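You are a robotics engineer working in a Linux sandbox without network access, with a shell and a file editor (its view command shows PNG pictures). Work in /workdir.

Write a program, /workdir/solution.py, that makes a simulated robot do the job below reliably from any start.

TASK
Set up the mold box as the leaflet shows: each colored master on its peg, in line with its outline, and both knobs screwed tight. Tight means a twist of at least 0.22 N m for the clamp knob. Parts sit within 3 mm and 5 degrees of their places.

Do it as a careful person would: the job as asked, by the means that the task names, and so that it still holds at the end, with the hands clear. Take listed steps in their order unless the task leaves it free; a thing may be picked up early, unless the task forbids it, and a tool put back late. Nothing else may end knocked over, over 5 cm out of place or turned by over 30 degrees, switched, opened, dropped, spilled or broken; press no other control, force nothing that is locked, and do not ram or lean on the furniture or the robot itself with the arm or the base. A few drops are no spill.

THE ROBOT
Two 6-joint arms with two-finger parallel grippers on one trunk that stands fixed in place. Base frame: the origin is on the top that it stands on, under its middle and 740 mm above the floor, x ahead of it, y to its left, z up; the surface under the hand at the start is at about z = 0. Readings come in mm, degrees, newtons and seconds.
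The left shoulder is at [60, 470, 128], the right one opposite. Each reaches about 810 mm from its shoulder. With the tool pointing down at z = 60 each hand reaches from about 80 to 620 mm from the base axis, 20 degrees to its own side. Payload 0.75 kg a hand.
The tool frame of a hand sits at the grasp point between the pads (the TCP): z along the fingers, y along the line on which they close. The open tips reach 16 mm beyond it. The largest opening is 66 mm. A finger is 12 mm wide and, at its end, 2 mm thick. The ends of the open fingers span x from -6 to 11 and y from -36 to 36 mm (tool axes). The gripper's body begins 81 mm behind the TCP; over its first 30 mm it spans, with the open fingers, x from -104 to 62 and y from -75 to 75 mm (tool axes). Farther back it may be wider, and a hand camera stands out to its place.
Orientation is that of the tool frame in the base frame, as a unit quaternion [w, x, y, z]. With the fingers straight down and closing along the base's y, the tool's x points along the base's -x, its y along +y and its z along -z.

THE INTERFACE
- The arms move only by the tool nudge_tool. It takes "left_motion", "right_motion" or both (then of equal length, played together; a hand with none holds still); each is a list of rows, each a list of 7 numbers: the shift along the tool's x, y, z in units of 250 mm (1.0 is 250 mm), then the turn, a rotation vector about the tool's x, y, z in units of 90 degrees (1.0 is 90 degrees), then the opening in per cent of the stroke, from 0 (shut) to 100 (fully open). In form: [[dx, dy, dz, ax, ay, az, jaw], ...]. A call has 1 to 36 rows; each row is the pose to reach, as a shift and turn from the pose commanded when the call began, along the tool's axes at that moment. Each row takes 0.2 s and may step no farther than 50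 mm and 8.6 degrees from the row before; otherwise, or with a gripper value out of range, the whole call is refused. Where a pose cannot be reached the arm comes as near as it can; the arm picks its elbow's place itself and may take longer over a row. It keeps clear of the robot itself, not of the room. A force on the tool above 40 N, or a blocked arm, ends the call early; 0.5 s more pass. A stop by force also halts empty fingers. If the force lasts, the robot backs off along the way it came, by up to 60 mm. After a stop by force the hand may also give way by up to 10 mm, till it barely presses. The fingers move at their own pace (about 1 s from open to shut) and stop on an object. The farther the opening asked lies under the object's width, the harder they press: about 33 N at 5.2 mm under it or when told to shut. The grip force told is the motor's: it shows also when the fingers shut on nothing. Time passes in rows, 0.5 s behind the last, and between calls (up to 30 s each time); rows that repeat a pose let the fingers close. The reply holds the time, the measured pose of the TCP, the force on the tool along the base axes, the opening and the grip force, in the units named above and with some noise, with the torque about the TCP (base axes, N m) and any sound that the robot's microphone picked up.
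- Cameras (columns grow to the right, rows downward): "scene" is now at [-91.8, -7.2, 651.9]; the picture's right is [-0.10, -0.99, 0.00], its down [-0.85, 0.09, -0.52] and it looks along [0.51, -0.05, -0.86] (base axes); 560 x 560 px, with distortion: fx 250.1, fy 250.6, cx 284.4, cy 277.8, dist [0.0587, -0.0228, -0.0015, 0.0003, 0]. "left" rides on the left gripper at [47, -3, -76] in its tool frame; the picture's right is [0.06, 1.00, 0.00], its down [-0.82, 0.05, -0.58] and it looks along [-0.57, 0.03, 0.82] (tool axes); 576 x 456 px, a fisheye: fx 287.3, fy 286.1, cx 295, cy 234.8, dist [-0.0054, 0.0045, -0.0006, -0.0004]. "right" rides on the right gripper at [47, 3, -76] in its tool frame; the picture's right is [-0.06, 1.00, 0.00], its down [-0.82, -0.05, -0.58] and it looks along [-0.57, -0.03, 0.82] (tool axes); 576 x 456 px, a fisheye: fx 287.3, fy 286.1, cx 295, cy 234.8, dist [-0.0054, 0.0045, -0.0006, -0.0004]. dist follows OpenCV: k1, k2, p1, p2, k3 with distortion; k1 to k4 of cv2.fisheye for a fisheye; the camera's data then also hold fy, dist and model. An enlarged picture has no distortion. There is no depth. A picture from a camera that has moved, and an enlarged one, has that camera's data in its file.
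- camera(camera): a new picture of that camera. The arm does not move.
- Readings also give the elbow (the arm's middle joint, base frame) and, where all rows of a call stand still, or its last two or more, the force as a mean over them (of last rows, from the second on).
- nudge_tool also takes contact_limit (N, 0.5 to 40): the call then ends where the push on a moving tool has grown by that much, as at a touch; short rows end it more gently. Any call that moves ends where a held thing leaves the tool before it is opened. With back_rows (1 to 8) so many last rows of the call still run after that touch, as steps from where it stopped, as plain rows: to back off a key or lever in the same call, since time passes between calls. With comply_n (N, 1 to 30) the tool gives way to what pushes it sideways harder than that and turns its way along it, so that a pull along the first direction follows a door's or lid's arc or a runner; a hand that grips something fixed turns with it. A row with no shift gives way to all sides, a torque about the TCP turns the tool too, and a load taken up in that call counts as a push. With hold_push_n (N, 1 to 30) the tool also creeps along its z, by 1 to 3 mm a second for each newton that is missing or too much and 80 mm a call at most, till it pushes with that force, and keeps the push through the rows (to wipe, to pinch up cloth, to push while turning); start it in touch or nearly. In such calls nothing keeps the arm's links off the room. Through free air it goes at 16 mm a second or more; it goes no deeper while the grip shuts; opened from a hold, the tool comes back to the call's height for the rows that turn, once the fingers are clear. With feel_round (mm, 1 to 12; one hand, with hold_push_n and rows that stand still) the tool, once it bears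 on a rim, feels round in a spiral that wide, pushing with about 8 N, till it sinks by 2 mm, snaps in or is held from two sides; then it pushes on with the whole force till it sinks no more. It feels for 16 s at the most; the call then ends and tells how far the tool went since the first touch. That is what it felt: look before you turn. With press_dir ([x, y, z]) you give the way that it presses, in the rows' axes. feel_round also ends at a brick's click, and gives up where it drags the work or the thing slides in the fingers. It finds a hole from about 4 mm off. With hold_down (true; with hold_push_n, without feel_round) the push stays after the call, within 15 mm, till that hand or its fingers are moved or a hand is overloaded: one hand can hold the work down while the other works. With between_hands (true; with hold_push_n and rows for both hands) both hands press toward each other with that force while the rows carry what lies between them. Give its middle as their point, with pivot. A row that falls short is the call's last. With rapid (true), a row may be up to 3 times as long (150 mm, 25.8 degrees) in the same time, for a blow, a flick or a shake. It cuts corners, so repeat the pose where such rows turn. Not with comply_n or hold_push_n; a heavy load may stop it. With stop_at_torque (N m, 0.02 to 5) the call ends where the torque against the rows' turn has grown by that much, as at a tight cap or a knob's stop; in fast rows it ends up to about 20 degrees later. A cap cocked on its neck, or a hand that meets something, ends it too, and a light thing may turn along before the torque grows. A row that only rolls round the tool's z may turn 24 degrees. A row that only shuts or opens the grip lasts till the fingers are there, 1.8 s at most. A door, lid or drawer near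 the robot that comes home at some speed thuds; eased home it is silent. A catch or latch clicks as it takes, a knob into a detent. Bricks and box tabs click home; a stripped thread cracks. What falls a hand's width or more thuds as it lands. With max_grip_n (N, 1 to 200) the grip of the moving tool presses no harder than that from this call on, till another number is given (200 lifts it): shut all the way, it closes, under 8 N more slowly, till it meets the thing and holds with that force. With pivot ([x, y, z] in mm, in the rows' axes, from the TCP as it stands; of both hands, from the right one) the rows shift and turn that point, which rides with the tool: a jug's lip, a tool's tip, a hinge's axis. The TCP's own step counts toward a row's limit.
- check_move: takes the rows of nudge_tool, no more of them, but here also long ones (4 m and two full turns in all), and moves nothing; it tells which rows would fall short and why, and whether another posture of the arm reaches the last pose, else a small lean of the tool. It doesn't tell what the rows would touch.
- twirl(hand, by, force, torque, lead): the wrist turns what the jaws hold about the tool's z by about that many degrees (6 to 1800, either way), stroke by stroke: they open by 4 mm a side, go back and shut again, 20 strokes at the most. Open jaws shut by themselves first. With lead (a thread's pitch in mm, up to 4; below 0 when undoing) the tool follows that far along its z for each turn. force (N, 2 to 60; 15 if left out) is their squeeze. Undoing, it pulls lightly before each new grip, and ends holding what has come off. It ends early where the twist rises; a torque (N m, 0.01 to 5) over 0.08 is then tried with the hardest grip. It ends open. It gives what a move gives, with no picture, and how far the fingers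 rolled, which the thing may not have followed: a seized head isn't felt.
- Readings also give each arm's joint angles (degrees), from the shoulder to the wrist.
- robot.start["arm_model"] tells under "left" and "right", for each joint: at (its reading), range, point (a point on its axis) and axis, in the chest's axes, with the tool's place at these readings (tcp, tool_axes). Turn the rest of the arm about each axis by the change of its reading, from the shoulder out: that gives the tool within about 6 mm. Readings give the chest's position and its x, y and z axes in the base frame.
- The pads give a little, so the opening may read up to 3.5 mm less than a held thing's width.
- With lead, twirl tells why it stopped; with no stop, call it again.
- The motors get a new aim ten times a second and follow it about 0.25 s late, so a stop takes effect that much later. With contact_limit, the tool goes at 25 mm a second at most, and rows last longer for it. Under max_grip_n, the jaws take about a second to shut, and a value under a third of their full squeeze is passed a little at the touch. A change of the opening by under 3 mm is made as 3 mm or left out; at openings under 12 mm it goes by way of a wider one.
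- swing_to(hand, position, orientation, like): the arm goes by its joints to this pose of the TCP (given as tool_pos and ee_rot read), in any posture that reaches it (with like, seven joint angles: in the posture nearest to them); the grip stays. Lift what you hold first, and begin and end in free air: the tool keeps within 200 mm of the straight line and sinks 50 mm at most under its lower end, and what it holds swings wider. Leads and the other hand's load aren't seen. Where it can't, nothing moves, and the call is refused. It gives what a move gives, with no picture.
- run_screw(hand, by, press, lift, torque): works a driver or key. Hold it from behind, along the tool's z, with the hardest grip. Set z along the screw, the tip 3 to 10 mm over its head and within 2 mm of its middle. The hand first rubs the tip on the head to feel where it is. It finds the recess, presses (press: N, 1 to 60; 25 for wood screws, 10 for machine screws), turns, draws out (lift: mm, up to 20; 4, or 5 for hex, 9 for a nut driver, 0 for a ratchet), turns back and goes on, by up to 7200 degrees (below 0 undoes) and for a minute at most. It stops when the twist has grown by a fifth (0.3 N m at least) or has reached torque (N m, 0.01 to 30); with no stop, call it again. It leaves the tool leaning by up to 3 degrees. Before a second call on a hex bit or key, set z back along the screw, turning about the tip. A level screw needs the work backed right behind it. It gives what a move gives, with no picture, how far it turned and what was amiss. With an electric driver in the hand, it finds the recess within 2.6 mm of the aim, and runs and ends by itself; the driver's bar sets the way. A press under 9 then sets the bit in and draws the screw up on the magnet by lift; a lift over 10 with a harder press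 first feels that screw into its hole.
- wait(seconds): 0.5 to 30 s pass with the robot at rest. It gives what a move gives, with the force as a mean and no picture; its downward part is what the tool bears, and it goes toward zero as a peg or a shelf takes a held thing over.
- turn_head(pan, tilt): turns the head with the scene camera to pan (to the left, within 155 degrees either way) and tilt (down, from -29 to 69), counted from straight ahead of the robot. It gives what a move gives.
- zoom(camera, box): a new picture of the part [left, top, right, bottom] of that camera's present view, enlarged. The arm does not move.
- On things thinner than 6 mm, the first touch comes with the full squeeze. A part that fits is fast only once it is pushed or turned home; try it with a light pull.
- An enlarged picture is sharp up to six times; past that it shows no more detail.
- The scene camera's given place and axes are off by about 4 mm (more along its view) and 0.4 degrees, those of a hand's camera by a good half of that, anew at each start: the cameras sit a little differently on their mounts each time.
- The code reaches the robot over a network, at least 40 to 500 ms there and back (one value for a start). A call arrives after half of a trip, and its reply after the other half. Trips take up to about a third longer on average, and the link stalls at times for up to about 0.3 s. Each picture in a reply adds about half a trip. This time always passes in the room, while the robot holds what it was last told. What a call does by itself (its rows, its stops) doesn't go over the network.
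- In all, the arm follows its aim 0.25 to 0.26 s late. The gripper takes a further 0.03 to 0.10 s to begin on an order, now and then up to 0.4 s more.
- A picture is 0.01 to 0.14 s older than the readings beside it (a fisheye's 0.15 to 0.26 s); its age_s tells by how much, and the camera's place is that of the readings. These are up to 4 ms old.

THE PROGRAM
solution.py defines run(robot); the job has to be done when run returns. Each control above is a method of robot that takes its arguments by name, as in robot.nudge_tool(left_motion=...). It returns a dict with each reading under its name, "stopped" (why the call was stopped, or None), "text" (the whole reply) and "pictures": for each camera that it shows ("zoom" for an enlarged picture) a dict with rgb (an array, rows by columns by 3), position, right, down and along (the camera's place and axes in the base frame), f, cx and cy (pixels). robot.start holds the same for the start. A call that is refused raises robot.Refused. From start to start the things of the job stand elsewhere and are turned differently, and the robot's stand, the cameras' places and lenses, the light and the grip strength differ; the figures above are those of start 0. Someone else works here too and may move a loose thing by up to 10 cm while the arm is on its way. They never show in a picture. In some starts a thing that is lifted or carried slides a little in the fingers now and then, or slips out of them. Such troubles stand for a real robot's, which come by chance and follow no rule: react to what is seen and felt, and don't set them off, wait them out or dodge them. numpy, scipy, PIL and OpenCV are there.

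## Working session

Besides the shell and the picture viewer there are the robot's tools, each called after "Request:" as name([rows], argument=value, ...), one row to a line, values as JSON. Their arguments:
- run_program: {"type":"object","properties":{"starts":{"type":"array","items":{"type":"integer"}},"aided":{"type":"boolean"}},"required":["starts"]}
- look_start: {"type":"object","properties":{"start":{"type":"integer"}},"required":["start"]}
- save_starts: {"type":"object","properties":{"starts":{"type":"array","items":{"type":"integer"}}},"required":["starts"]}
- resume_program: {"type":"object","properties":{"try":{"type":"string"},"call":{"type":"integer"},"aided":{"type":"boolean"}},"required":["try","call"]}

Start 0 reads:
clock: 0.0
left_tool_pos: [353.4, 223.6, 241.5]
left_ee_rot: [-0.008, 0.001, 1.0, 0.008]
left_force: [0.1, -1.1, 0.7]
left_wrist_torque: [-0.01, 0.03, -0.05]
left_width: 65.9
left_grip_force: 0.0
left_joint angles: [40.1, 5.6, 0.0, 80.5, -0.1, 95.2, 39.9]
left_elbow: [127.8, 412.9, 420.9]
right_tool_pos: [334.2, -110.0, 240.8]
right_ee_rot: [-0.007, -0.006, 1.0, -0.008]
right_force: [-0.1, -0.4, 0.5]
right_wrist_torque: [0.03, -0.01, -0.02]
right_width: 65.9
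right_grip_force: 0.0
right_joint angles: [52.7, 20.6, 0.0, 59.2, 0.1, 101.3, 51.9]
right_elbow: [158.0, -342.1, 387.9]
chest position: [0.0, -0.2, 127.7]
chest axes: [[1.0, 0.0004, 0.0], [-0.0004, 1.0, 0.0], [0.0, 0.0, 1.0]]
head pan, tilt: [-6.0, 58.8]
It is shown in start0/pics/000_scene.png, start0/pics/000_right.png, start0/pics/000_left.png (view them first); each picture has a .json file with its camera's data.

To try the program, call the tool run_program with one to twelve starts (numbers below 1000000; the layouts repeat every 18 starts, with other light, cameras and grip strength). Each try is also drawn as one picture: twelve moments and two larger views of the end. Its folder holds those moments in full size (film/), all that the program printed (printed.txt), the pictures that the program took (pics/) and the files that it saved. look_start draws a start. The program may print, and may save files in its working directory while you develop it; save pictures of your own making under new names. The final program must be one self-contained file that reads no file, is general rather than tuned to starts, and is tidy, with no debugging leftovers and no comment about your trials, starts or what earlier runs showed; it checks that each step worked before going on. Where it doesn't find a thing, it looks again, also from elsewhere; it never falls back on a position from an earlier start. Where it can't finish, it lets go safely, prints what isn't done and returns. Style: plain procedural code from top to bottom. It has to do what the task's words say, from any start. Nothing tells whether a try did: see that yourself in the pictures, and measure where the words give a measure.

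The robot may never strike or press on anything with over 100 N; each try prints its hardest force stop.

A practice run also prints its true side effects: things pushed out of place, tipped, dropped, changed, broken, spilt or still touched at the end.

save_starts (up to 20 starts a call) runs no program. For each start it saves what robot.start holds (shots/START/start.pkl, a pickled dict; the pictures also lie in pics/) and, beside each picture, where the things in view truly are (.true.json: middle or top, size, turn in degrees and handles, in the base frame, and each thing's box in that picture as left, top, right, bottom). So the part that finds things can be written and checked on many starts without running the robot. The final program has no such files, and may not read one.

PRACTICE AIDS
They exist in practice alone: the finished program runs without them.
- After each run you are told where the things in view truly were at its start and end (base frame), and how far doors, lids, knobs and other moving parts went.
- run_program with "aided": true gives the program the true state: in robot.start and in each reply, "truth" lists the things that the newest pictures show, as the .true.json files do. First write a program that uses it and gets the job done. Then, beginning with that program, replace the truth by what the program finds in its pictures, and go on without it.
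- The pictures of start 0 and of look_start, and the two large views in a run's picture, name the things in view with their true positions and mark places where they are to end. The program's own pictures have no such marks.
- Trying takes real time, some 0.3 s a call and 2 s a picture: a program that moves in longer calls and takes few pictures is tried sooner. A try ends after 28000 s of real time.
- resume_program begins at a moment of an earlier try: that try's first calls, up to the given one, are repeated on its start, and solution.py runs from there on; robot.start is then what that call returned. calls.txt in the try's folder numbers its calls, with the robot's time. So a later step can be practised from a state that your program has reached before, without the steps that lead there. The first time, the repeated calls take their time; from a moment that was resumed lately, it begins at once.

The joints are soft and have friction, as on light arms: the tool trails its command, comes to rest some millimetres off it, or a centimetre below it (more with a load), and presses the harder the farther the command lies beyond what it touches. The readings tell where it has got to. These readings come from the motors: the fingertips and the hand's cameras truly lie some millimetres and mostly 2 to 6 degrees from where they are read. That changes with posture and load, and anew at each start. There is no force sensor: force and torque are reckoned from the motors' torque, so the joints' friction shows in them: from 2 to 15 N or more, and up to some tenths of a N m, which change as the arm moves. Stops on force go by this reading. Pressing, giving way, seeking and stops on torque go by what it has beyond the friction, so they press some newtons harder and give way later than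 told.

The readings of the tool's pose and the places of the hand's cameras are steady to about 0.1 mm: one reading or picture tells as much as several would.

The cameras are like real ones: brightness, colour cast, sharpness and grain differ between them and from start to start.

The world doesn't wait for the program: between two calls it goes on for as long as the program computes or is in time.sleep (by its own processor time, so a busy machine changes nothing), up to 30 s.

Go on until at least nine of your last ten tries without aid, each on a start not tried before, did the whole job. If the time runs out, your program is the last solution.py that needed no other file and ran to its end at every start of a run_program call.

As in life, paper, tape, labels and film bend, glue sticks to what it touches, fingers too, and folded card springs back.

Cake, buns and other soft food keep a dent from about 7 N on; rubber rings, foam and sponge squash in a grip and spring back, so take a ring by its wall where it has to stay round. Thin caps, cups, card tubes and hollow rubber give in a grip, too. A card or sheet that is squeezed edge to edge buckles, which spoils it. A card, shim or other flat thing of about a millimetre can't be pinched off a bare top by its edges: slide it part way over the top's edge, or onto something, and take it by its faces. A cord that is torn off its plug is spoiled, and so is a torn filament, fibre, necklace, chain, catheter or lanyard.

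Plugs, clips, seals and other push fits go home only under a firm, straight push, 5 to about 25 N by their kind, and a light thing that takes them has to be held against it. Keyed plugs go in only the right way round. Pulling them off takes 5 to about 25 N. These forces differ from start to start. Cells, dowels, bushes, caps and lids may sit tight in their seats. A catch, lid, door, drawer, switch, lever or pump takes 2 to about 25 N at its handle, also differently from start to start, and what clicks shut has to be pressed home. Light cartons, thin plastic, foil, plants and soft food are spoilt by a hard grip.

```bash
cd /workdir; ls -laR . | head -50; for f in start0/pics/*.json; do echo $f; cat $f; echo; done; nproc; free -g; python3 -c "import sys, numpy, scipy, cv2; print(sys.version, numpy.__version__, scipy.__version__, cv2.__version__)"
```

```text
.:
total 16
drwxr-xr-x  4 agent agent 4096 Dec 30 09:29 .
drwxr-xr-x 22 root  root  4096 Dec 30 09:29 ..
drwxr-xr-x  2 agent agent 4096 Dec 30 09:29 pics
drwxr-xr-x  3 agent agent 4096 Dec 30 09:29 start0

./pics:
total 8
drwxr-xr-x 2 agent agent 4096 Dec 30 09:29 .
drwxr-xr-x 4 agent agent 4096 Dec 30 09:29 ..

./start0:
total 12
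drwxr-xr-x 3 agent agent 4096 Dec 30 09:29 .
drwxr-xr-x 4 agent agent 4096 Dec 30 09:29 ..
drwxr-xr-x 2 agent agent 4096 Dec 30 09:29 pics

./start0/pics:
total 1192
drwxr-xr-x 2 agent agent   4096 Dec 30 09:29 .
drwxr-xr-x 3 agent agent   4096 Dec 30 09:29 ..
-rw-r--r-- 1 agent agent    273 Jan  1  1970 000_left.json
-rw-r--r-- 1 agent agent 343027 Jan  1  1970 000_left.png
-rw-r--r-- 1 agent agent    274 Jan  1  1970 000_right.json
-rw-r--r-- 1 agent agent 367557 Jan  1  1970 000_right.png
-rw-r--r-- 1 agent agent    273 Jan  1  1970 000_scene.json
-rw-r--r-- 1 agent agent 484188 Jan  1  1970 000_scene.png
start0/pics/000_left.json
{"position": [307.2, 219.7, 318.1], "right": [-0.0576, 0.9982, 0.0159], "down": [0.8256, 0.0386, 0.5631], "along": [0.5614, 0.0456, -0.8263], "f": 287.3, "cx": 295.0, "cy": 234.8, "fy": 286.1, "dist": [-0.0054, 0.0045, -0.0006, -0.0004], "model": "fisheye", "age_s": 0.208}
start0/pics/000_right.json
{"position": [288.5, -105.6, 316.6], "right": [0.0471, 0.9987, -0.0162], "down": [0.8247, -0.0297, 0.5648], "along": [0.5636, -0.04, -0.8251], "f": 287.3, "cx": 295.0, "cy": 234.8, "fy": 286.1, "dist": [-0.0054, 0.0045, -0.0006, -0.0004], "model": "fisheye", "age_s": 0.246}
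start0/pics/000_scene.json
{"position": [-91.8, -7.2, 651.9], "right": [-0.1038, -0.9946, 0.0], "down": [-0.851, 0.0888, -0.5175], "along": [0.5147, -0.0537, -0.8557], "f": 250.1, "cx": 284.4, "cy": 277.8, "fy": 250.6, "dist": [0.0587, -0.0228, -0.0015, 0.0003, 0], "model": "radial", "age_s": 0.024}
2
               total        used        free      shared  buff/cache   available
Mem:               3           0           3           0           0           3
Swap:              0           0           0
3.13.15 (main, Aug  5 2026, 12:25:43) [GCC 15.3.0] 2.3.5 1.16.1 4.12.0
```

View /workdir/start0/pics/000_scene.png

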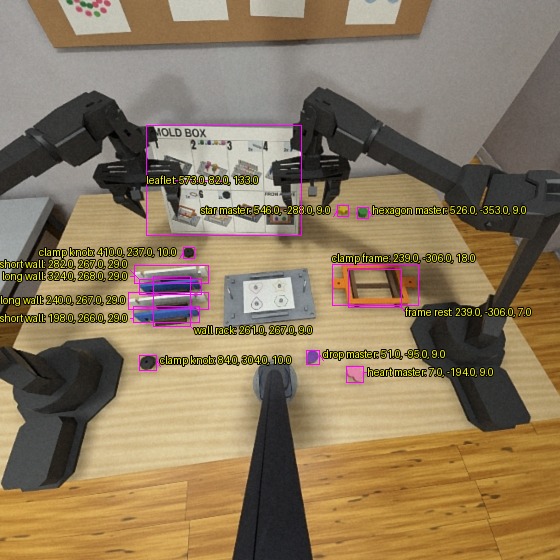

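View /workdir/start0/pics/000_right.png

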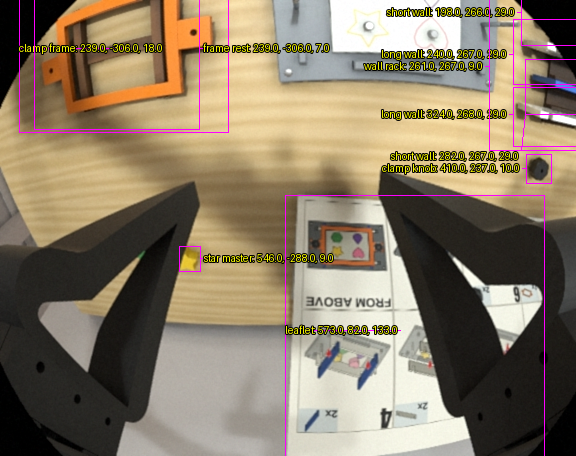

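View /workdir/start0/pics/000_left.png

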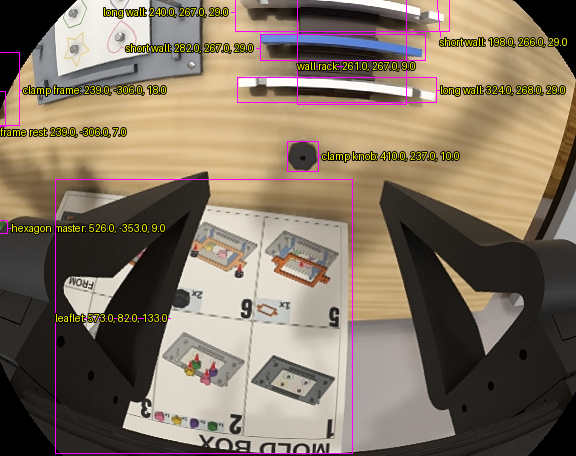

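Request:
save_starts(starts=[0,1,2,3,4,5,6,7,8,9,10,11,12,13,14,15,16,17])

```text
shots/0: start.pkl, pics/000_scene.true.json, pics/000_right.true.json, pics/000_left.true.json
shots/1: start.pkl, pics/000_scene.true.json, pics/000_right.true.json, pics/000_left.true.json
shots/2: start.pkl, pics/000_scene.true.json, pics/000_right.true.json, pics/000_left.true.json
shots/3: start.pkl, pics/000_scene.true.json, pics/000_right.true.json, pics/000_left.true.json
shots/4: start.pkl, pics/000_scene.true.json, pics/000_right.true.json, pics/000_left.true.json
shots/5: start.pkl, pics/000_scene.true.json, pics/000_right.true.json, pics/000_left.true.json
shots/6: start.pkl, pics/000_scene.true.json, pics/000_right.true.json, pics/000_left.true.json
shots/7: start.pkl, pics/000_scene.true.json, pics/000_right.true.json, pics/000_left.true.json
shots/8: start.pkl, pics/000_scene.true.json, pics/000_right.true.json, pics/000_left.true.json
shots/9: start.pkl, pics/000_scene.true.json, pics/000_right.true.json, pics/000_left.true.json
shots/10: start.pkl, pics/000_scene.true.json, pics/000_right.true.json, pics/000_left.true.json
shots/11: start.pkl, pics/000_scene.true.json, pics/000_right.true.json, pics/000_left.true.json
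shots/12: start.pkl, pics/000_scene.true.json, pics/000_right.true.json, pics/000_left.true.json
shots/13: start.pkl, pics/000_scene.true.json, pics/000_right.true.json, pics/000_left.true.json
shots/14: start.pkl, pics/000_scene.true.json, pics/000_right.true.json, pics/000_left.true.json
shots/15: start.pkl, pics/000_scene.true.json, pics/000_right.true.json, pics/000_left.true.json
shots/16: start.pkl, pics/000_scene.true.json, pics/000_right.true.json, pics/000_left.true.json
shots/17: start.pkl, pics/000_scene.true.json, pics/000_right.true.json, pics/000_left.true.json
```

Request:
look_start(start=1)

```text
clock: 0.0
left_tool_pos: [273.3, 94.4, 278.7]
left_ee_rot: [-0.006, 0.003, 1.0, 0.01]
left_force: [0.2, -0.3, 0.2]
left_wrist_torque: [0.01, 0.02, -0.02]
left_width: 66.1
left_grip_force: 0.2
left_joint angles: [60.4, 17.7, 0.0, 56.2, 0.1, 107.3, 60.1]
left_elbow: [133.0, 341.0, 396.0]
right_tool_pos: [301.0, -185.1, 242.3]
right_ee_rot: [-0.006, -0.004, 1.0, -0.007]
right_force: [0.4, 0.9, 0.4]
right_wrist_torque: [-0.03, 0.02, -0.01]
right_width: 66.1
right_grip_force: 0.0
right_joint angles: [49.7, 3.5, 0.0, 83.1, 0.1, 94.5, 49.3]
right_elbow: [110.0, -411.1, 423.8]
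chest position: [-0.1, 0.1, 128.0]
chest axes: [[1.0, 0.0, 0.0], [0.0, 1.0, 0.0], [0.0, 0.0, 1.0]]
head pan, tilt: [-6.8, 59.2]
pictures: runs/002_start1/pics/000_scene.png, runs/002_start1/pics/000_right.png, runs/002_start1/pics/000_left.png
```

```bash
cd /workdir; ls . runs shots shots/0 shots/0/pics; cat shots/0/pics/000_scene.true.json; echo; python3 -c "
import pickle
s=pickle.load(open('shots/0/start.pkl','rb'))
for k,v in s.items():
    if k=='pictures':
        for c,p in v.items(): print(c,{a:(b if a!='rgb' else b.shape) for a,b in p.items()})
    else: print(k,':',v)
"
```

```text
.:
pics
runs
shots
start0

runs:
002_start1

shots:
0
1
10
11
12
13
14
15
16
17
2
3
4
5
6
7
8
9

shots/0:
pics
start.pkl

shots/0/pics:
000_left.json
000_left.png
000_left.true.json
000_right.json
000_right.png
000_right.true.json
000_scene.json
000_scene.png
000_scene.true.json
{"time_s": 0.0, "things": [{"name": "heart master", "centre": [7.0, -194.0, 9.0], "size": [37.0, 35.0, 18.0], "yaw": 49.0, "tilt": 0, "foot_top_z": [0.0, 18.0], "box": [346, 366, 363, 382]}, {"name": "star master", "centre": [546.0, -288.0, 9.0], "size": [40.0, 38.0, 18.0], "yaw": -133.0, "tilt": 0, "foot_top_z": [0.0, 18.0], "box": [337, 205, 348, 216]}, {"name": "drop master", "centre": [51.0, -95.0, 9.0], "size": [29.0, 37.0, 18.0], "yaw": 44.0, "tilt": 0, "foot_top_z": [0.0, 18.0], "box": [306, 350, 319, 364]}, {"name": "hexagon master", "centre": [526.0, -353.0, 9.0], "size": [37.0, 32.0, 18.0], "yaw": -165.0, "tilt": 0, "foot_top_z": [0.0, 18.0], "box": [357, 207, 368, 218]}, {"name": "long wall", "centre": [240.0, 267.0, 29.0], "size": [190.0, 8.0, 45.0], "yaw": -89.0, "tilt": 0, "foot_top_z": [6.0, 51.0], "box": [128, 292, 208, 309]}, {"name": "short wall", "centre": [198.0, 266.0, 29.0], "size": [150.0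, 8.0, 45.0], "yaw": -89.0, "tilt": 0, "foot_top_z": [6.0, 51.0], "box": [133, 306, 199, 322]}, {"name": "long wall", "centre": [324.0, 268.0, 29.0], "size": [190.0, 8.0, 45.0], "yaw": -89.0, "tilt": 0, "foot_top_z": [6.0, 51.0], "box": [134, 265, 208, 283]}, {"name": "short wall", "centre": [282.0, 267.0, 29.0], "size": [150.0, 8.0, 45.0], "yaw": -89.0, "tilt": 0, "foot_top_z": [6.0, 51.0], "box": [139, 279, 201, 294]}, {"name": "clamp frame", "centre": [239.0, -306.0, 18.0], "size": [239.0, 129.0, 8.0], "yaw": -95.0, "tilt": 0, "foot_top_z": [14.0, 22.0], "box": [332, 264, 418, 305]}, {"name": "clamp knob", "centre": [84.0, 304.0, 10.0], "size": [34.0, 34.0, 19.0], "yaw": 170.0, "tilt": 0, "foot_top_z": [0.0, 19.0], "box": [139, 355, 156, 370]}, {"name": "clamp knob", "centre": [410.0, 237.0, 10.0], "size": [34.0, 34.0, 19.0], "yaw": -169.0, "tilt": 0, "foot_top_z": [0.0, 19.0], "box": [183, 247, 194, 258]}, {"name": "wall rack", "centre": [261.0, 267.0, 9.0], "size": [80.0, 162.0, 18.0], "yaw": -89.0, "tilt": 0, "foot_top_z": [0.0, 18.0], "box": [153, 276, 190, 326]}, {"name": "leaflet", "centre": [573.0, 82.0, 133.0], "size": [420.0, 193.0, 265.0], "yaw": -97.0, "tilt": 0, "foot_top_z": [0.0, 265.0], "box": [146, 125, 301, 235]}, {"name": "frame rest", "centre": [239.0, -306.0, 7.0], "size": [124.0, 136.0, 14.0], "yaw": -95.0, "tilt": 0, "foot_top_z": [0.0, 14.0], "box": [348, 269, 401, 307]}]}
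stopped : None
text : clock: 0.0
left_tool_pos: [353.4, 223.6, 241.5]
left_ee_rot: [-0.008, 0.001, 1.0, 0.008]
left_force: [0.1, -1.1, 0.7]
left_wrist_torque: [-0.01, 0.03, -0.05]
left_width: 65.9
left_grip_force: 0.0
left_joint angles: [40.1, 5.6, 0.0, 80.5, -0.1, 95.2, 39.9]
left_elbow: [127.8, 412.9, 420.9]
right_tool_pos: [334.2, -110.0, 240.8]
right_ee_rot: [-0.007, -0.006, 1.0, -0.008]
right_force: [-0.1, -0.4, 0.5]
right_wrist_torque: [0.03, -0.01, -0.02]
right_width: 65.9
right_grip_force: 0.0
right_joint angles: [52.7, 20.6, 0.0, 59.2, 0.1, 101.3, 51.9]
right_elbow: [158.0, -342.1, 387.9]
chest position: [0.0, -0.2, 127.7]
chest axes: [[1.0, 0.0004, 0.0], [-0.0004, 1.0, 0.0], [0.0, 0.0, 1.0]]
head pan, tilt: [-6.0, 58.8]
clock : 0.0
left_tool_pos : [353.4, 223.6, 241.5]
left_ee_rot : [-0.008, 0.001, 1.0, 0.008]
left_force : [0.1, -1.1, 0.7]
left_wrist_torque : [-0.01, 0.03, -0.05]
left_width : 65.9
left_grip_force : 0.0
left_joint angles : [40.1, 5.6, 0.0, 80.5, -0.1, 95.2, 39.9]
left_elbow : [127.8, 412.9, 420.9]
right_tool_pos : [334.2, -110.0, 240.8]
right_ee_rot : [-0.007, -0.006, 1.0, -0.008]
right_force : [-0.1, -0.4, 0.5]
right_wrist_torque : [0.03, -0.01, -0.02]
right_width : 65.9
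right_grip_force : 0.0
right_joint angles : [52.7, 20.6, 0.0, 59.2, 0.1, 101.3, 51.9]
right_elbow : [158.0, -342.1, 387.9]
chest position : [0.0, -0.2, 127.7]
chest axes : [[1.0, 0.0004, 0.0], [-0.0004, 1.0, 0.0], [0.0, 0.0, 1.0]]
head pan, tilt : [-6.0, 58.8]
scene {'position': array([-91.8,  -7.2, 651.9]), 'right': array([-0.1038, -0.9946,  0.    ]), 'down': array([-0.851 ,  0.0888, -0.5175]), 'along': array([ 0.5147, -0.0537, -0.8557]), 'f': 250.1, 'cx': 284.4, 'cy': 277.8, 'fy': 250.6, 'dist': array([ 0.0587, -0.0228, -0.0015,  0.0003,  0.    ]), 'model': 'radial', 'age_s': 0.024, 'rgb': (560, 560, 3)}
right {'position': array([ 288.5, -105.6,  316.6]), 'right': array([ 0.0471,  0.9987, -0.0162]), 'down': array([ 0.8247, -0.0297,  0.5648]), 'along': array([ 0.5636, -0.04  , -0.8251]), 'f': 287.3, 'cx': 295.0, 'cy': 234.8, 'fy': 286.1, 'dist': array([-0.0054,  0.0045, -0.0006, -0.0004]), 'model': 'fisheye', 'age_s': 0.246, 'rgb': (456, 576, 3)}
left {'position': array([307.2, 219.7, 318.1]), 'right': array([-0.0576,  0.9982,  0.0159]), 'down': array([0.8256, 0.0386, 0.5631]), 'along': array([ 0.5614,  0.0456, -0.8263]), 'f': 287.3, 'cx': 295.0, 'cy': 234.8, 'fy': 286.1, 'dist': array([-0.0054,  0.0045, -0.0006, -0.0004]), 'model': 'fisheye', 'age_s': 0.208, 'rgb': (456, 576, 3)}
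arm_model : {'left': {'at': [40.08, 5.62, 0.0, 80.47, -0.08, 95.19, 39.88], 'range': [[-175.0, 175.0], [-104.0, 70.0], [0.0, 0.0], [2.0, 178.0], [-175.0, 175.0], [-105.0, 126.0], [-175.0, 175.0]], 'point': [[60.0, 470.0, -48.0], [60.0, 470.0, 0.0], [60.0, 470.0, 0.0], [127.8, 412.9, 292.8], [280.5, 284.5, 306.4], [356.8, 220.2, 313.2], [355.1, 221.9, 208.5]], 'axis': [[0.0, 0.0, -1.0], [0.6438, 0.7652, 0.0], [0.0, 0.0, 0.0], [0.6438, 0.7652, 0.0], [-0.7634, 0.6423, -0.0682], [0.6438, 0.7652, 0.0014], [0.0162, -0.0155, 0.9997]], 'slides': [False, False, False, False, False, False, False], 'tcp': [353.7, 223.3, 113.5], 'tool_axes': [[-0.9999, 0.0024, 0.0155], [0.0026, 0.9999, 0.0154], [-0.0154, 0.0155, -0.9998]]}, 'right': {'at': [52.65, 20.62, 0.0, 59.25, 0.11, 101.33, 51.94], 'range': [[-175.0, 175.0], [-104.0, 70.0], [0.0, 0.0], [2.0, 178.0], [-175.0, 175.0], [-105.0, 126.0], [-175.0, 175.0]], 'point': [[60.0, -470.0, -48.0], [60.0, -470.0, 0.0], [60.0, -470.0, 0.0], [157.9, -341.7, 259.9], [277.3, -185.2, 295.0], [337.0, -106.9, 312.6], [335.6, -108.5, 207.9]], 'axis': [[0.0, 0.0, 1.0], [-0.795, 0.6066, 0.0], [0.0, 0.0, 0.0], [-0.795, 0.6066, 0.0], [0.5972, 0.7826, 0.176], [-0.7952, 0.6064, 0.0019], [-0.0141, -0.0154, -0.9998]], 'slides': [False, False, False, False, False, False, False], 'tcp': [334.3, -110.0, 112.9], 'tool_axes': [[-0.9998, -0.0119, 0.0135], [-0.0121, 0.9998, -0.0153], [-0.0133, -0.0154, -0.9998]]}}
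```

View /workdir/runs/002_start1/pics/000_scene.png

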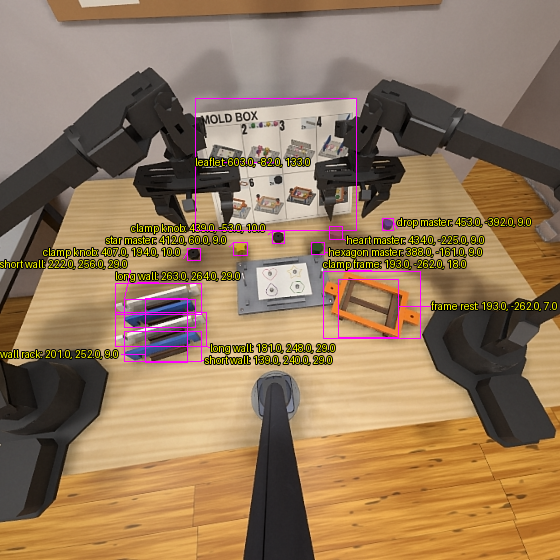

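```bash
cd /workdir; cat > mont.py <<'E'
import pickle, numpy as np, cv2, json
ims=[]
for i in range(18):
    s=pickle.load(open(f'shots/{i}/start.pkl','rb'))
    im=s['pictures']['scene']['rgb'][90:450,40:540].copy()
    cv2.putText(im,str(i),(5,20),0,0.7,(255,0,0),2)
    ims.append(im)
    t=json.load(open(f'shots/{i}/pics/000_scene.true.json'))['things']
    print(i, s['head pan, tilt'], s['pictures']['scene']['position'], s['chest position'], s['left_tool_pos'], s['right_tool_pos'])
    print('   ', '; '.join(f"{x['name']} {[int(a) for a in x['centre']]} {int(x['yaw'])}" for x in t))
for k in range(2):
    M=np.vstack([np.hstack(ims[k*9+r*3:k*9+r*3+3]) for r in range(3)])
    cv2.imwrite(f'pics/mont{k}.png',M[...,::-1])
E
python3 mont.py
```

```text
0 [-6.0, 58.8] [-91.8  -7.2 651.9] [0.0, -0.2, 127.7] [353.4, 223.6, 241.5] [334.2, -110.0, 240.8]
    heart master [7, -194, 9] 49; star master [546, -288, 9] -133; drop master [51, -95, 9] 44; hexagon master [526, -353, 9] -165; long wall [240, 267, 29] -89; short wall [198, 266, 29] -89; long wall [324, 268, 29] -89; short wall [282, 267, 29] -89; clamp frame [239, -306, 18] -95; clamp knob [84, 304, 10] 170; clamp knob [410, 237, 10] -169; wall rack [261, 267, 9] -89; leaflet [573, 82, 133] -97; frame rest [239, -306, 7] -95
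1 [-6.8, 59.2] [-92.4  -8.1 651.4] [-0.1, 0.1, 128.0] [273.3, 94.4, 278.7] [301.0, -185.1, 242.3]
    heart master [434, -225, 9] -168; star master [412, 60, 9] 134; drop master [453, -392, 9] -67; hexagon master [388, -161, 9] -48; long wall [181, 248, 29] -79; short wall [139, 240, 29] -79; long wall [263, 264, 29] -79; short wall [222, 256, 29] -79; clamp frame [193, -262, 18] -120; clamp knob [439, -53, 10] 154; clamp knob [407, 194, 10] 122; frame rest [193, -262, 7] -120; wall rack [201, 252, 9] -79; leaflet [603, -82, 133] -87
2 [-3.8, 53.1] [-85.4  -5.  659.1] [0.0, -0.1, 128.1] [300.7, 185.8, 242.3] [337.2, -101.5, 241.1]
    heart master [333, -146, 9] 168; star master [470, -51, 9] 15; drop master [412, -242, 9] -107; hexagon master [482, -401, 9] -153; long wall [322, 314, 29] -109; short wall [282, 328, 29] -109; long wall [401, 287, 29] -109; short wall [361, 301, 29] -109; clamp frame [171, -251, 18] -59; clamp knob [476, 266, 10] 42; clamp knob [149, 159, 10] -159; wall rack [341, 308, 9] -109; frame rest [171, -251, 7] -59; leaflet [633, 106, 133] -88
3 [-2.9, 61.4] [-94.5  -3.2 648.8] [-0.0, -0.0, 128.1] [333.6, 115.4, 240.7] [301.3, -185.0, 242.2]
    heart master [488, -389, 9] 92; star master [43, -212, 9] 35; drop master [159, -20, 9] -134; hexagon master [153, -155, 9] -119; long wall [145, 236, 29] -104; short wall [104, 246, 29] -104; long wall [227, 215, 29] -104; short wall [186, 226, 29] -104; clamp frame [333, -321, 18] -80; clamp knob [479, 308, 10] -64; clamp knob [446, 0, 10] 17; frame rest [333, -321, 7] -80; wall rack [166, 231, 9] -104; leaflet [627, -88, 133] -84
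4 [-3.3, 59.4] [-92.1  -3.9 651.2] [0.1, -0.1, 128.1] [335.0, 111.7, 240.3] [332.1, -117.8, 241.1]
    heart master [535, -350, 9] -23; star master [122, -43, 9] 47; drop master [457, -329, 9] -150; hexagon master [426, -91, 9] -160; long wall [342, 346, 29] -76; short wall [301, 336, 29] -76; long wall [423, 367, 29] -76; short wall [382, 357, 29] -76; clamp frame [201, -269, 18] -74; clamp knob [549, 355, 10] -93; clamp knob [437, 107, 10] -71; leaflet [593, 72, 133] -94; frame rest [201, -269, 7] -74; wall rack [362, 352, 9] -76
5 [-1.2, 64.6] [-98.3  -1.2 645.3] [-0.0, -0.1, 128.1] [281.3, 65.4, 283.5] [310.5, -167.1, 242.2]
    heart master [434, -411, 9] 16; star master [90, -140, 9] -146; drop master [365, -412, 9] -123; hexagon master [419, -264, 9] 92; long wall [312, 287, 29] -87; short wall [270, 285, 29] -87; long wall [396, 291, 29] -87; short wall [354, 289, 29] -87; clamp frame [278, -224, 18] -84; clamp knob [210, 175, 10] -78; clamp knob [446, 115, 10] -51; frame rest [278, -224, 7] -84; wall rack [333, 288, 9] -87; leaflet [592, 35, 133] -91
6 [-7.6, 60.2] [-93.5  -8.9 650.2] [-0.3, -0.2, 127.9] [287.9, 13.0, 239.8] [319.3, -270.4, 298.9]
    heart master [547, -447, 9] 59; star master [359, 117, 9] -35; drop master [141, -211, 9] 68; hexagon master [447, -244, 9] 147; long wall [169, 235, 29] -72; short wall [129, 222, 29] -72; long wall [249, 262, 29] -72; short wall [209, 249, 29] -72; clamp frame [331, -386, 18] -96; clamp knob [443, -47, 10] 118; clamp knob [179, -35, 10] -58; frame rest [331, -386, 7] -96; wall rack [189, 242, 9] -72; leaflet [609, -85, 133] -92
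7 [-4.3, 58.1] [-90.7  -5.2 652.8] [0.2, -0.0, 127.9] [286.5, 27.7, 239.9] [390.6, -325.5, 241.9]
    heart master [377, -383, 9] 53; star master [117, 4, 9] 70; drop master [542, -391, 9] -68; hexagon master [410, -131, 9] -54; long wall [252, 271, 29] -96; short wall [211, 276, 29] -96; long wall [336, 262, 29] -96; short wall [294, 267, 29] -96; clamp frame [186, -281, 18] -72; clamp knob [479, 345, 10] 27; clamp knob [146, 109, 10] 167; leaflet [571, -120, 133] -89; frame rest [186, -281, 7] -72; wall rack [273, 269, 9] -96
8 [3.0, 61.5] [-94.5   3.4 648.8] [-0.2, -0.0, 128.0] [318.5, 153.1, 241.3] [276.8, -80.2, 278.4]
    heart master [400, -177, 9] 77; star master [399, 97, 9] 109; drop master [370, -243, 9] -30; hexagon master [331, -344, 9] -129; long wall [371, 332, 29] -98; short wall [329, 338, 29] -98; long wall [454, 321, 29] -98; short wall [413, 327, 29] -98; clamp frame [170, -232, 18] -92; clamp knob [43, 327, 10] -84; clamp knob [468, 60, 10] -177; wall rack [392, 330, 9] -98; leaflet [606, 167, 133] -89; frame rest [170, -232, 7] -92
9 [0.5, 62.7] [-9.590e+01  6.000e-01  6.474e+02] [-0.1, 0.1, 128.1] [323.4, 143.6, 241.1] [333.8, -114.8, 270.5]
    heart master [541, -289, 9] -108; star master [388, -212, 9] 122; drop master [383, -108, 9] -54; hexagon master [255, -426, 9] -133; long wall [184, 263, 29] -91; short wall [142, 264, 29] -91; long wall [268, 261, 29] -91; short wall [226, 262, 29] -91; clamp frame [231, -235, 18] -102; clamp knob [333, 423, 10] -119; clamp knob [367, 256, 10] -36; wall rack [205, 262, 9] -91; frame rest [231, -235, 7] -102; leaflet [577, 45, 133] -91
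10 [-1.6, 62.8] [-96.1  -1.8 647.3] [-0.1, 0.0, 127.8] [265.4, 115.3, 288.4] [314.3, -160.1, 241.7]
    heart master [511, -404, 9] 154; star master [474, -273, 9] 122; drop master [122, 52, 9] 94; hexagon master [142, -192, 9] -66; long wall [309, 256, 29] -74; short wall [269, 244, 29] -74; long wall [390, 279, 29] -74; short wall [349, 268, 29] -74; clamp frame [342, -243, 18] -97; clamp knob [170, 260, 10] 178; clamp knob [387, 79, 10] -30; frame rest [342, -243, 7] -97; wall rack [329, 262, 9] -74; leaflet [585, 27, 133] -76
11 [-13.5, 50.3] [-83.7 -18.3 661.8] [-0.0, 0.0, 127.9] [350.2, 47.6, 243.7] [275.4, -222.1, 323.5]
    heart master [424, -401, 9] -107; star master [379, -92, 9] 27; drop master [426, -222, 9] -25; hexagon master [80, -267, 9] 36; long wall [292, 203, 29] -101; short wall [251, 211, 29] -101; long wall [374, 187, 29] -101; short wall [333, 195, 29] -101; clamp frame [264, -389, 18] -91; clamp knob [388, 0, 10] 17; clamp knob [163, 189, 10] -136; wall rack [312, 199, 9] -101; leaflet [563, -174, 133] -89; frame rest [264, -389, 7] -91
12 [-4.3, 55.6] [-88.1  -5.5 655.9] [0.1, -0.2, 128.0] [301.8, 185.1, 242.3] [284.4, -40.7, 274.3]
    heart master [507, -244, 9] -166; star master [430, -89, 9] -162; drop master [148, 36, 9] -66; hexagon master [423, 47, 9] -69; long wall [290, 316, 29] -81; short wall [248, 309, 29] -81; long wall [373, 330, 29] -81; short wall [331, 323, 29] -81; clamp frame [196, -265, 18] -68; clamp knob [489, 345, 10] 69; clamp knob [144, 181, 10] -71; wall rack [310, 320, 9] -81; frame rest [196, -265, 7] -68; leaflet [631, 67, 133] -96
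13 [1.0, 53.9] [-86.    1.3 658. ] [-0.1, 0.0, 127.9] [346.0, 235.5, 242.2] [347.0, -57.5, 239.9]
    heart master [380, -276, 9] -162; star master [441, 235, 9] 94; drop master [413, -56, 9] 93; hexagon master [523, -210, 9] -64; long wall [230, 320, 29] -102; short wall [189, 329, 29] -102; long wall [312, 302, 29] -102; short wall [271, 311, 29] -102; clamp frame [178, -216, 18] -68; clamp knob [421, 17, 10] -96; clamp knob [550, 380, 10] -136; wall rack [250, 316, 9] -102; frame rest [178, -216, 7] -68; leaflet [608, 94, 133] -92
14 [-6.3, 57.4] [-90.2  -7.6 653.6] [0.0, -0.1, 127.7] [273.1, 94.2, 274.5] [318.5, -152.4, 241.5]
    heart master [478, -307, 9] -138; star master [557, -430, 9] 118; drop master [160, -144, 9] -167; hexagon master [422, -223, 9] -76; long wall [210, 268, 29] -108; short wall [170, 281, 29] -108; long wall [290, 243, 29] -108; short wall [250, 255, 29] -108; clamp frame [278, -330, 18] -69; clamp knob [151, 138, 10] 11; clamp knob [404, 323, 10] 140; frame rest [278, -330, 7] -69; wall rack [230, 262, 9] -108; leaflet [628, -16, 133] -88
15 [3.0, 61.0] [-94.    3.4 649.3] [-0.1, 0.1, 128.0] [312.1, 166.1, 241.7] [346.4, -63.4, 240.1]
    heart master [436, -98, 9] 157; star master [419, -171, 9] 131; drop master [352, -385, 9] 46; hexagon master [85, -17, 9] -131; long wall [331, 359, 29] -96; short wall [290, 363, 29] -96; long wall [415, 351, 29] -96; short wall [373, 355, 29] -96; clamp frame [306, -213, 18] -89; clamp knob [162, 82, 10] -2; clamp knob [553, 398, 10] -119; frame rest [306, -213, 7] -89; wall rack [352, 357, 9] -96; leaflet [609, 101, 133] -82
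16 [-1.3, 59.2] [-91.9  -1.7 651.5] [0.1, -0.0, 128.1] [344.4, 74.5, 240.2] [294.8, -195.9, 282.0]
    heart master [330, -432, 9] 96; star master [362, -314, 9] 35; drop master [398, -77, 9] 107; hexagon master [428, -155, 9] 63; long wall [212, 252, 29] -91; short wall [170, 253, 29] -91; long wall [296, 250, 29] -91; short wall [254, 251, 29] -91; clamp frame [214, -271, 18] -84; clamp knob [372, 64, 10] -124; clamp knob [111, 156, 10] -90; leaflet [578, -41, 133] -87; frame rest [214, -271, 7] -84; wall rack [233, 251, 9] -91
17 [-4.7, 61.9] [-95.1  -5.4 648.3] [0.0, 0.1, 128.0] [277.3, 81.9, 289.2] [328.0, -128.1, 241.5]
    heart master [382, -262, 9] 100; star master [108, -230, 9] 40; drop master [408, -381, 9] -34; hexagon master [228, -454, 9] -54; long wall [214, 265, 29] -70; short wall [175, 251, 29] -70; long wall [293, 294, 29] -70; short wall [254, 280, 29] -70; clamp frame [252, -271, 18] -97; clamp knob [110, 28, 10] 128; clamp knob [387, 316, 10] 129; frame rest [252, -271, 7] -97; leaflet [556, 44, 133] -104; wall rack [234, 273, 9] -70
```

View /workdir/pics/mont0.png

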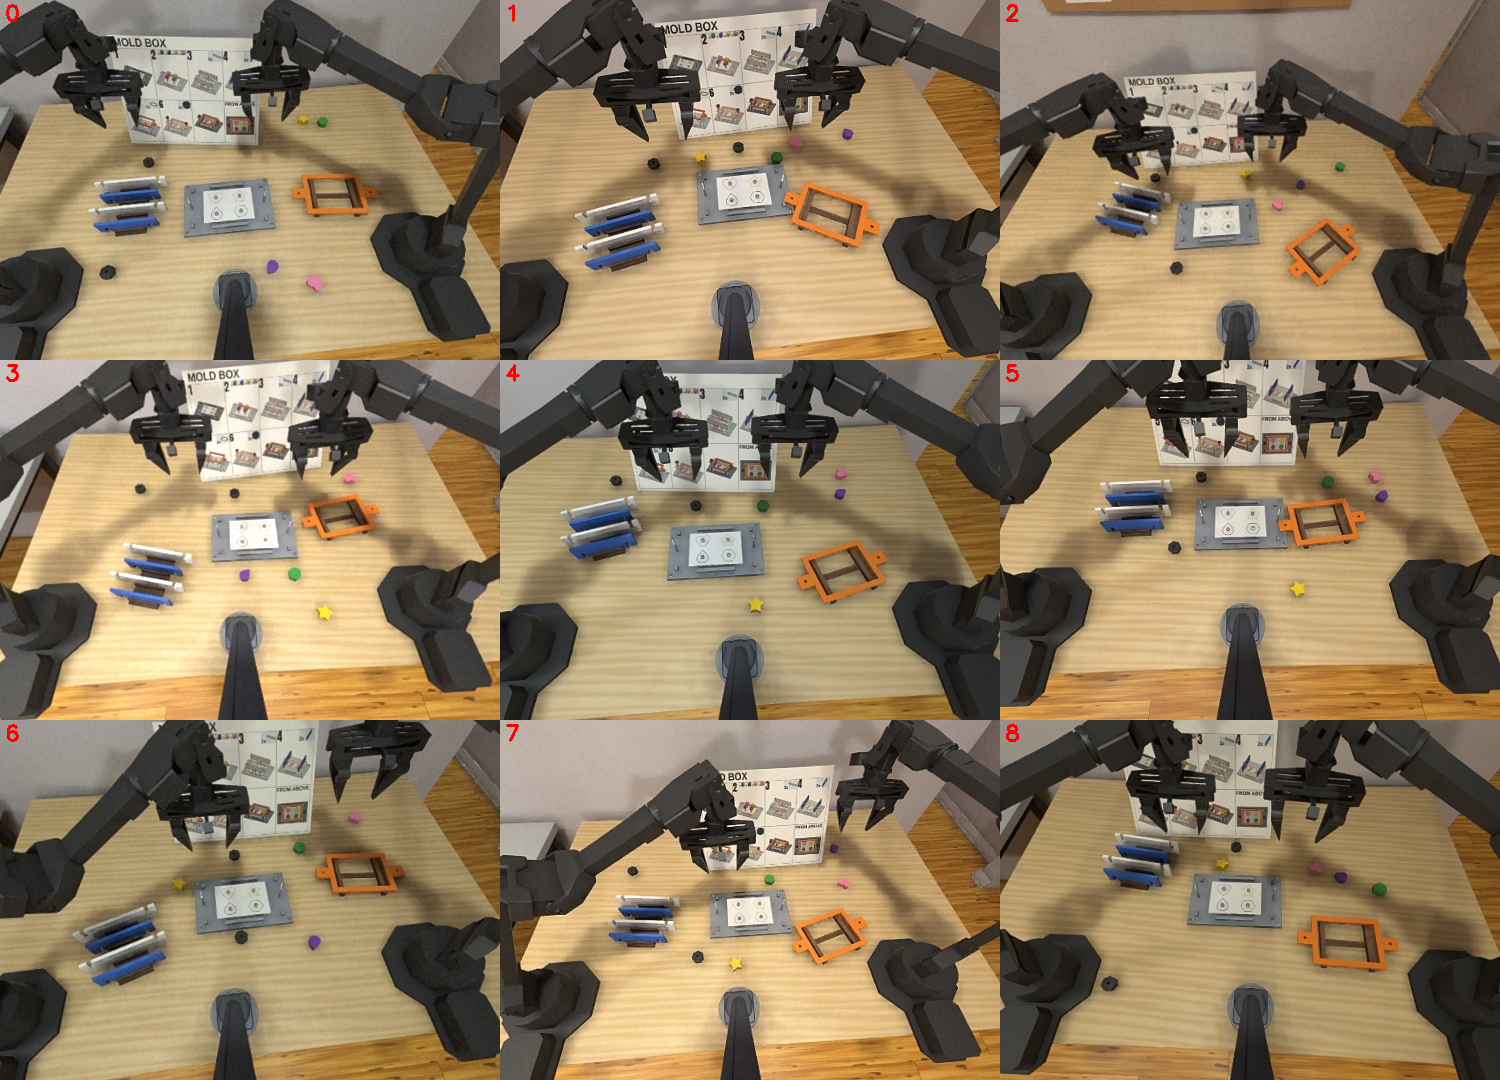

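View /workdir/pics/mont1.png

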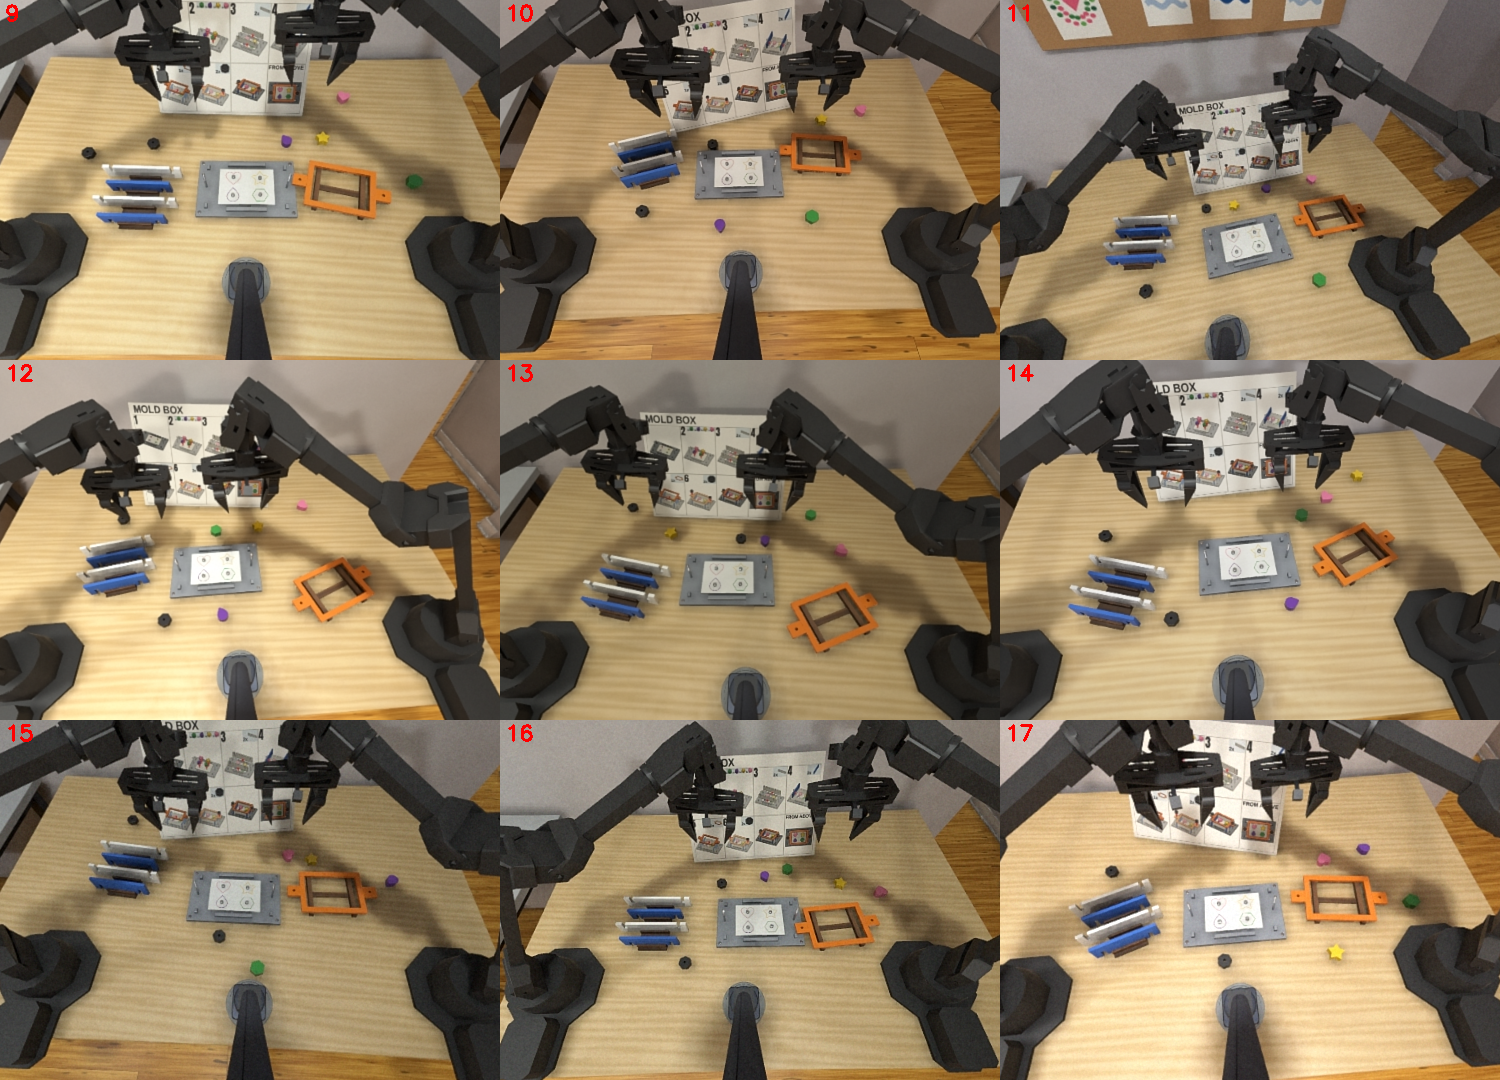

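```bash
cd /workdir; cat > solution.py <<'E'
import numpy as np, cv2, pickle
from scipy.spatial.transform import Rotation as Rot
def R_of(q): return Rot.from_quat([q[1],q[2],q[3],q[0]]).as_matrix()
def run(robot):
    s=robot.start
    print(s.get('truth'))
    def rows(R,d,n): 
        return [list(R.T@np.array(d)*(i+1)/n/250)+[0,0,0,100] for i in range(n)]
    r=robot.nudge_tool(left_motion=rows(R_of(s['left_ee_rot']),[-50,200,0],8),right_motion=rows(R_of(s['right_ee_rot']),[-50,-300,30],8))
    print(r['text'], r['pictures'].keys())
    for box in ([140,115,310,245],[146,130,226,190],[226,130,306,190],[150,180,230,240],[226,180,306,240],[220,250,320,330],[120,250,220,340],[325,245,425,325],[130,340,170,380],[300,340,370,390],[330,190,380,230]):
        z=robot.zoom(camera='scene',box=box)
        p=z['pictures']['zoom']
        print(z['text'],{k:(v if k!='rgb' else v.shape) for k,v in p.items()})
E
```

```text
(no output)
```

Request:
run_program(starts=[0], aided=true)

```text
start 0: the program ran to its end; ended at 4 s after 12 calls; force stops 0; side effects: none; picture: runs/003_start0/film.png
truly, at the start (base frame, mm): heart master middle [7.0, -194.0, 9.0], turned 49.0 degrees; star master middle [546.0, -288.0, 9.0], turned -133.0 degrees; drop master middle [51.0, -95.0, 9.0], turned 44.0 degrees; hexagon master middle [526.0, -353.0, 9.0], turned -165.0 degrees; long wall middle [240.0, 267.0, 29.0], turned -89.0 degrees; short wall middle [198.0, 266.0, 29.0], turned -89.0 degrees; long wall middle [324.0, 268.0, 29.0], turned -89.0 degrees; short wall middle [282.0, 267.0, 29.0], turned -89.0 degrees; clamp frame middle [239.0, -306.0, 18.0], turned -95.0 degrees; clamp knob middle [84.0, 304.0, 10.0], turned 170.0 degrees; clamp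 knob middle [410.0, 237.0, 10.0], turned -169.0 degrees; wall rack middle [261.0, 267.0, 9.0], turned -89.0 degrees; leaflet middle [573.0, 82.0, 133.0], turned -97.0 degrees; frame rest middle [239.0, -306.0, 7.0], turned -95.0 degrees
truly, at the end (base frame, mm): heart master middle [7.0, -194.0, 9.0], turned 49.0 degrees; star master middle [546.0, -288.0, 9.0], turned -133.0 degrees; drop master middle [51.0, -95.0, 9.0], turned 44.0 degrees; hexagon master middle [526.0, -353.0, 9.0], turned -165.0 degrees; long wall middle [240.0, 267.0, 29.0], turned -89.0 degrees; short wall middle [198.0, 266.0, 29.0], turned -89.0 degrees; long wall middle [324.0, 268.0, 29.0], turned -89.0 degrees; short wall middle [282.0, 267.0, 29.0], turned -89.0 degrees; clamp frame middle [239.0, -306.0, 18.0], turned -95.0 degrees; clamp knob middle [84.0, 304.0, 10.0], turned 170.0 degrees; clamp knob middle [410.0, 237.0, 10.0], turned -169.0 degrees; wall rack middle [261.0, 267.0, 9.0], turned -89.0 degrees; frame rest middle [239.0, -306.0, 7.0], turned -95.0 degrees
39, -0.8557]), 'f': 1768.0, 'cx': 408.3, 'cy': 1097.5, 'age_s': 0.051, 'rgb': (560, 560, 3)}
7.13 times; it has an f, cx and cy of its own {'position': array([-91.8,  -7.1, 651.9]), 'right': array([-0.1042, -0.9946,  0.    ]), 'down': array([-0.851 ,  0.0891, -0.5175]), 'along': array([ 0.5147, -0.0539, -0.8557]), 'f': 1782.6, 'cx': 943.3, 'cy': 755.7, 'age_s': 0.021, 'rgb': (560, 560, 3)}
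7.03 times; it has an f, cx and cy of its own {'position': array([-91.8,  -7.1, 651.9]), 'right': array([-0.1042, -0.9946,  0.    ]), 'down': array([-0.851 ,  0.0891, -0.5175]), 'along': array([ 0.5147, -0.0539, -0.8557]), 'f': 1759.0, 'cx': 408.4, 'cy': 751.6, 'age_s': 0.023, 'rgb': (560, 560, 3)}
5.61 times; it has an f, cx and cy of its own {'position': array([-91.8,  -7.1, 651.9]), 'right': array([-0.1042, -0.9946,  0.    ]), 'down': array([-0.851 ,  0.0891, -0.5175]), 'along': array([ 0.5147, -0.0539, -0.8557]), 'f': 1403.7, 'cx': 360.2, 'cy': 211.7, 'age_s': 0.05, 'rgb': (560, 560, 3)}
5.76 times; it has an f, cx and cy of its own {'position': array([-91.8,  -7.1, 651.9]), 'right': array([-0.1042, -0.9946,  0.    ]), 'down': array([-0.851 ,  0.0891, -0.5175]), 'along': array([ 0.5147, -0.0539, -0.8557]), 'f': 1441.3, 'cx': 928.8, 'cy': 181.6, 'age_s': 0.039, 'rgb': (560, 560, 3)}
5.72 times; it has an f, cx and cy of its own {'position': array([-91.8,  -7.1, 651.9]), 'right': array([-0.1042, -0.9946,  0.    ]), 'down': array([-0.851 ,  0.0891, -0.5175]), 'along': array([ 0.5147, -0.0539, -0.8557]), 'f': 1430.5, 'cx': -231.5, 'cy': 238.8, 'age_s': 0.042, 'rgb': (560, 560, 3)}
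14.21 times; it has an f, cx and cy of its own {'position': array([-91.8,  -7.1, 651.9]), 'right': array([-0.1042, -0.9946,  0.    ]), 'down': array([-0.851 ,  0.0891, -0.5175]), 'along': array([ 0.5147, -0.0539, -0.8557]), 'f': 3554.2, 'cx': 2155.6, 'cy': -867.2, 'age_s': 0.034, 'rgb': (560, 560, 3)}
8.07 times; it has an f, cx and cy of its own {'position': array([-91.8,  -7.1, 651.9]), 'right': array([-0.1042, -0.9946,  0.    ]), 'down': array([-0.851 ,  0.0891, -0.5175]), 'along': array([ 0.5147, -0.0539, -0.8557]), 'f': 2018.5, 'cx': -124.7, 'cy': -416.5, 'age_s': 0.037, 'rgb': (560, 560, 3)}
11.34 times; it has an f, cx and cy of its own {'position': array([-91.8,  -7.1, 651.9]), 'right': array([-0.1042, -0.9946,  0.    ]), 'down': array([-0.851 ,  0.0891, -0.5175]), 'along': array([ 0.5147, -0.0539, -0.8557]), 'f': 2835.2, 'cx': -512.2, 'cy': 1038.4, 'age_s': 0.05, 'rgb': (560, 560, 3)}
```

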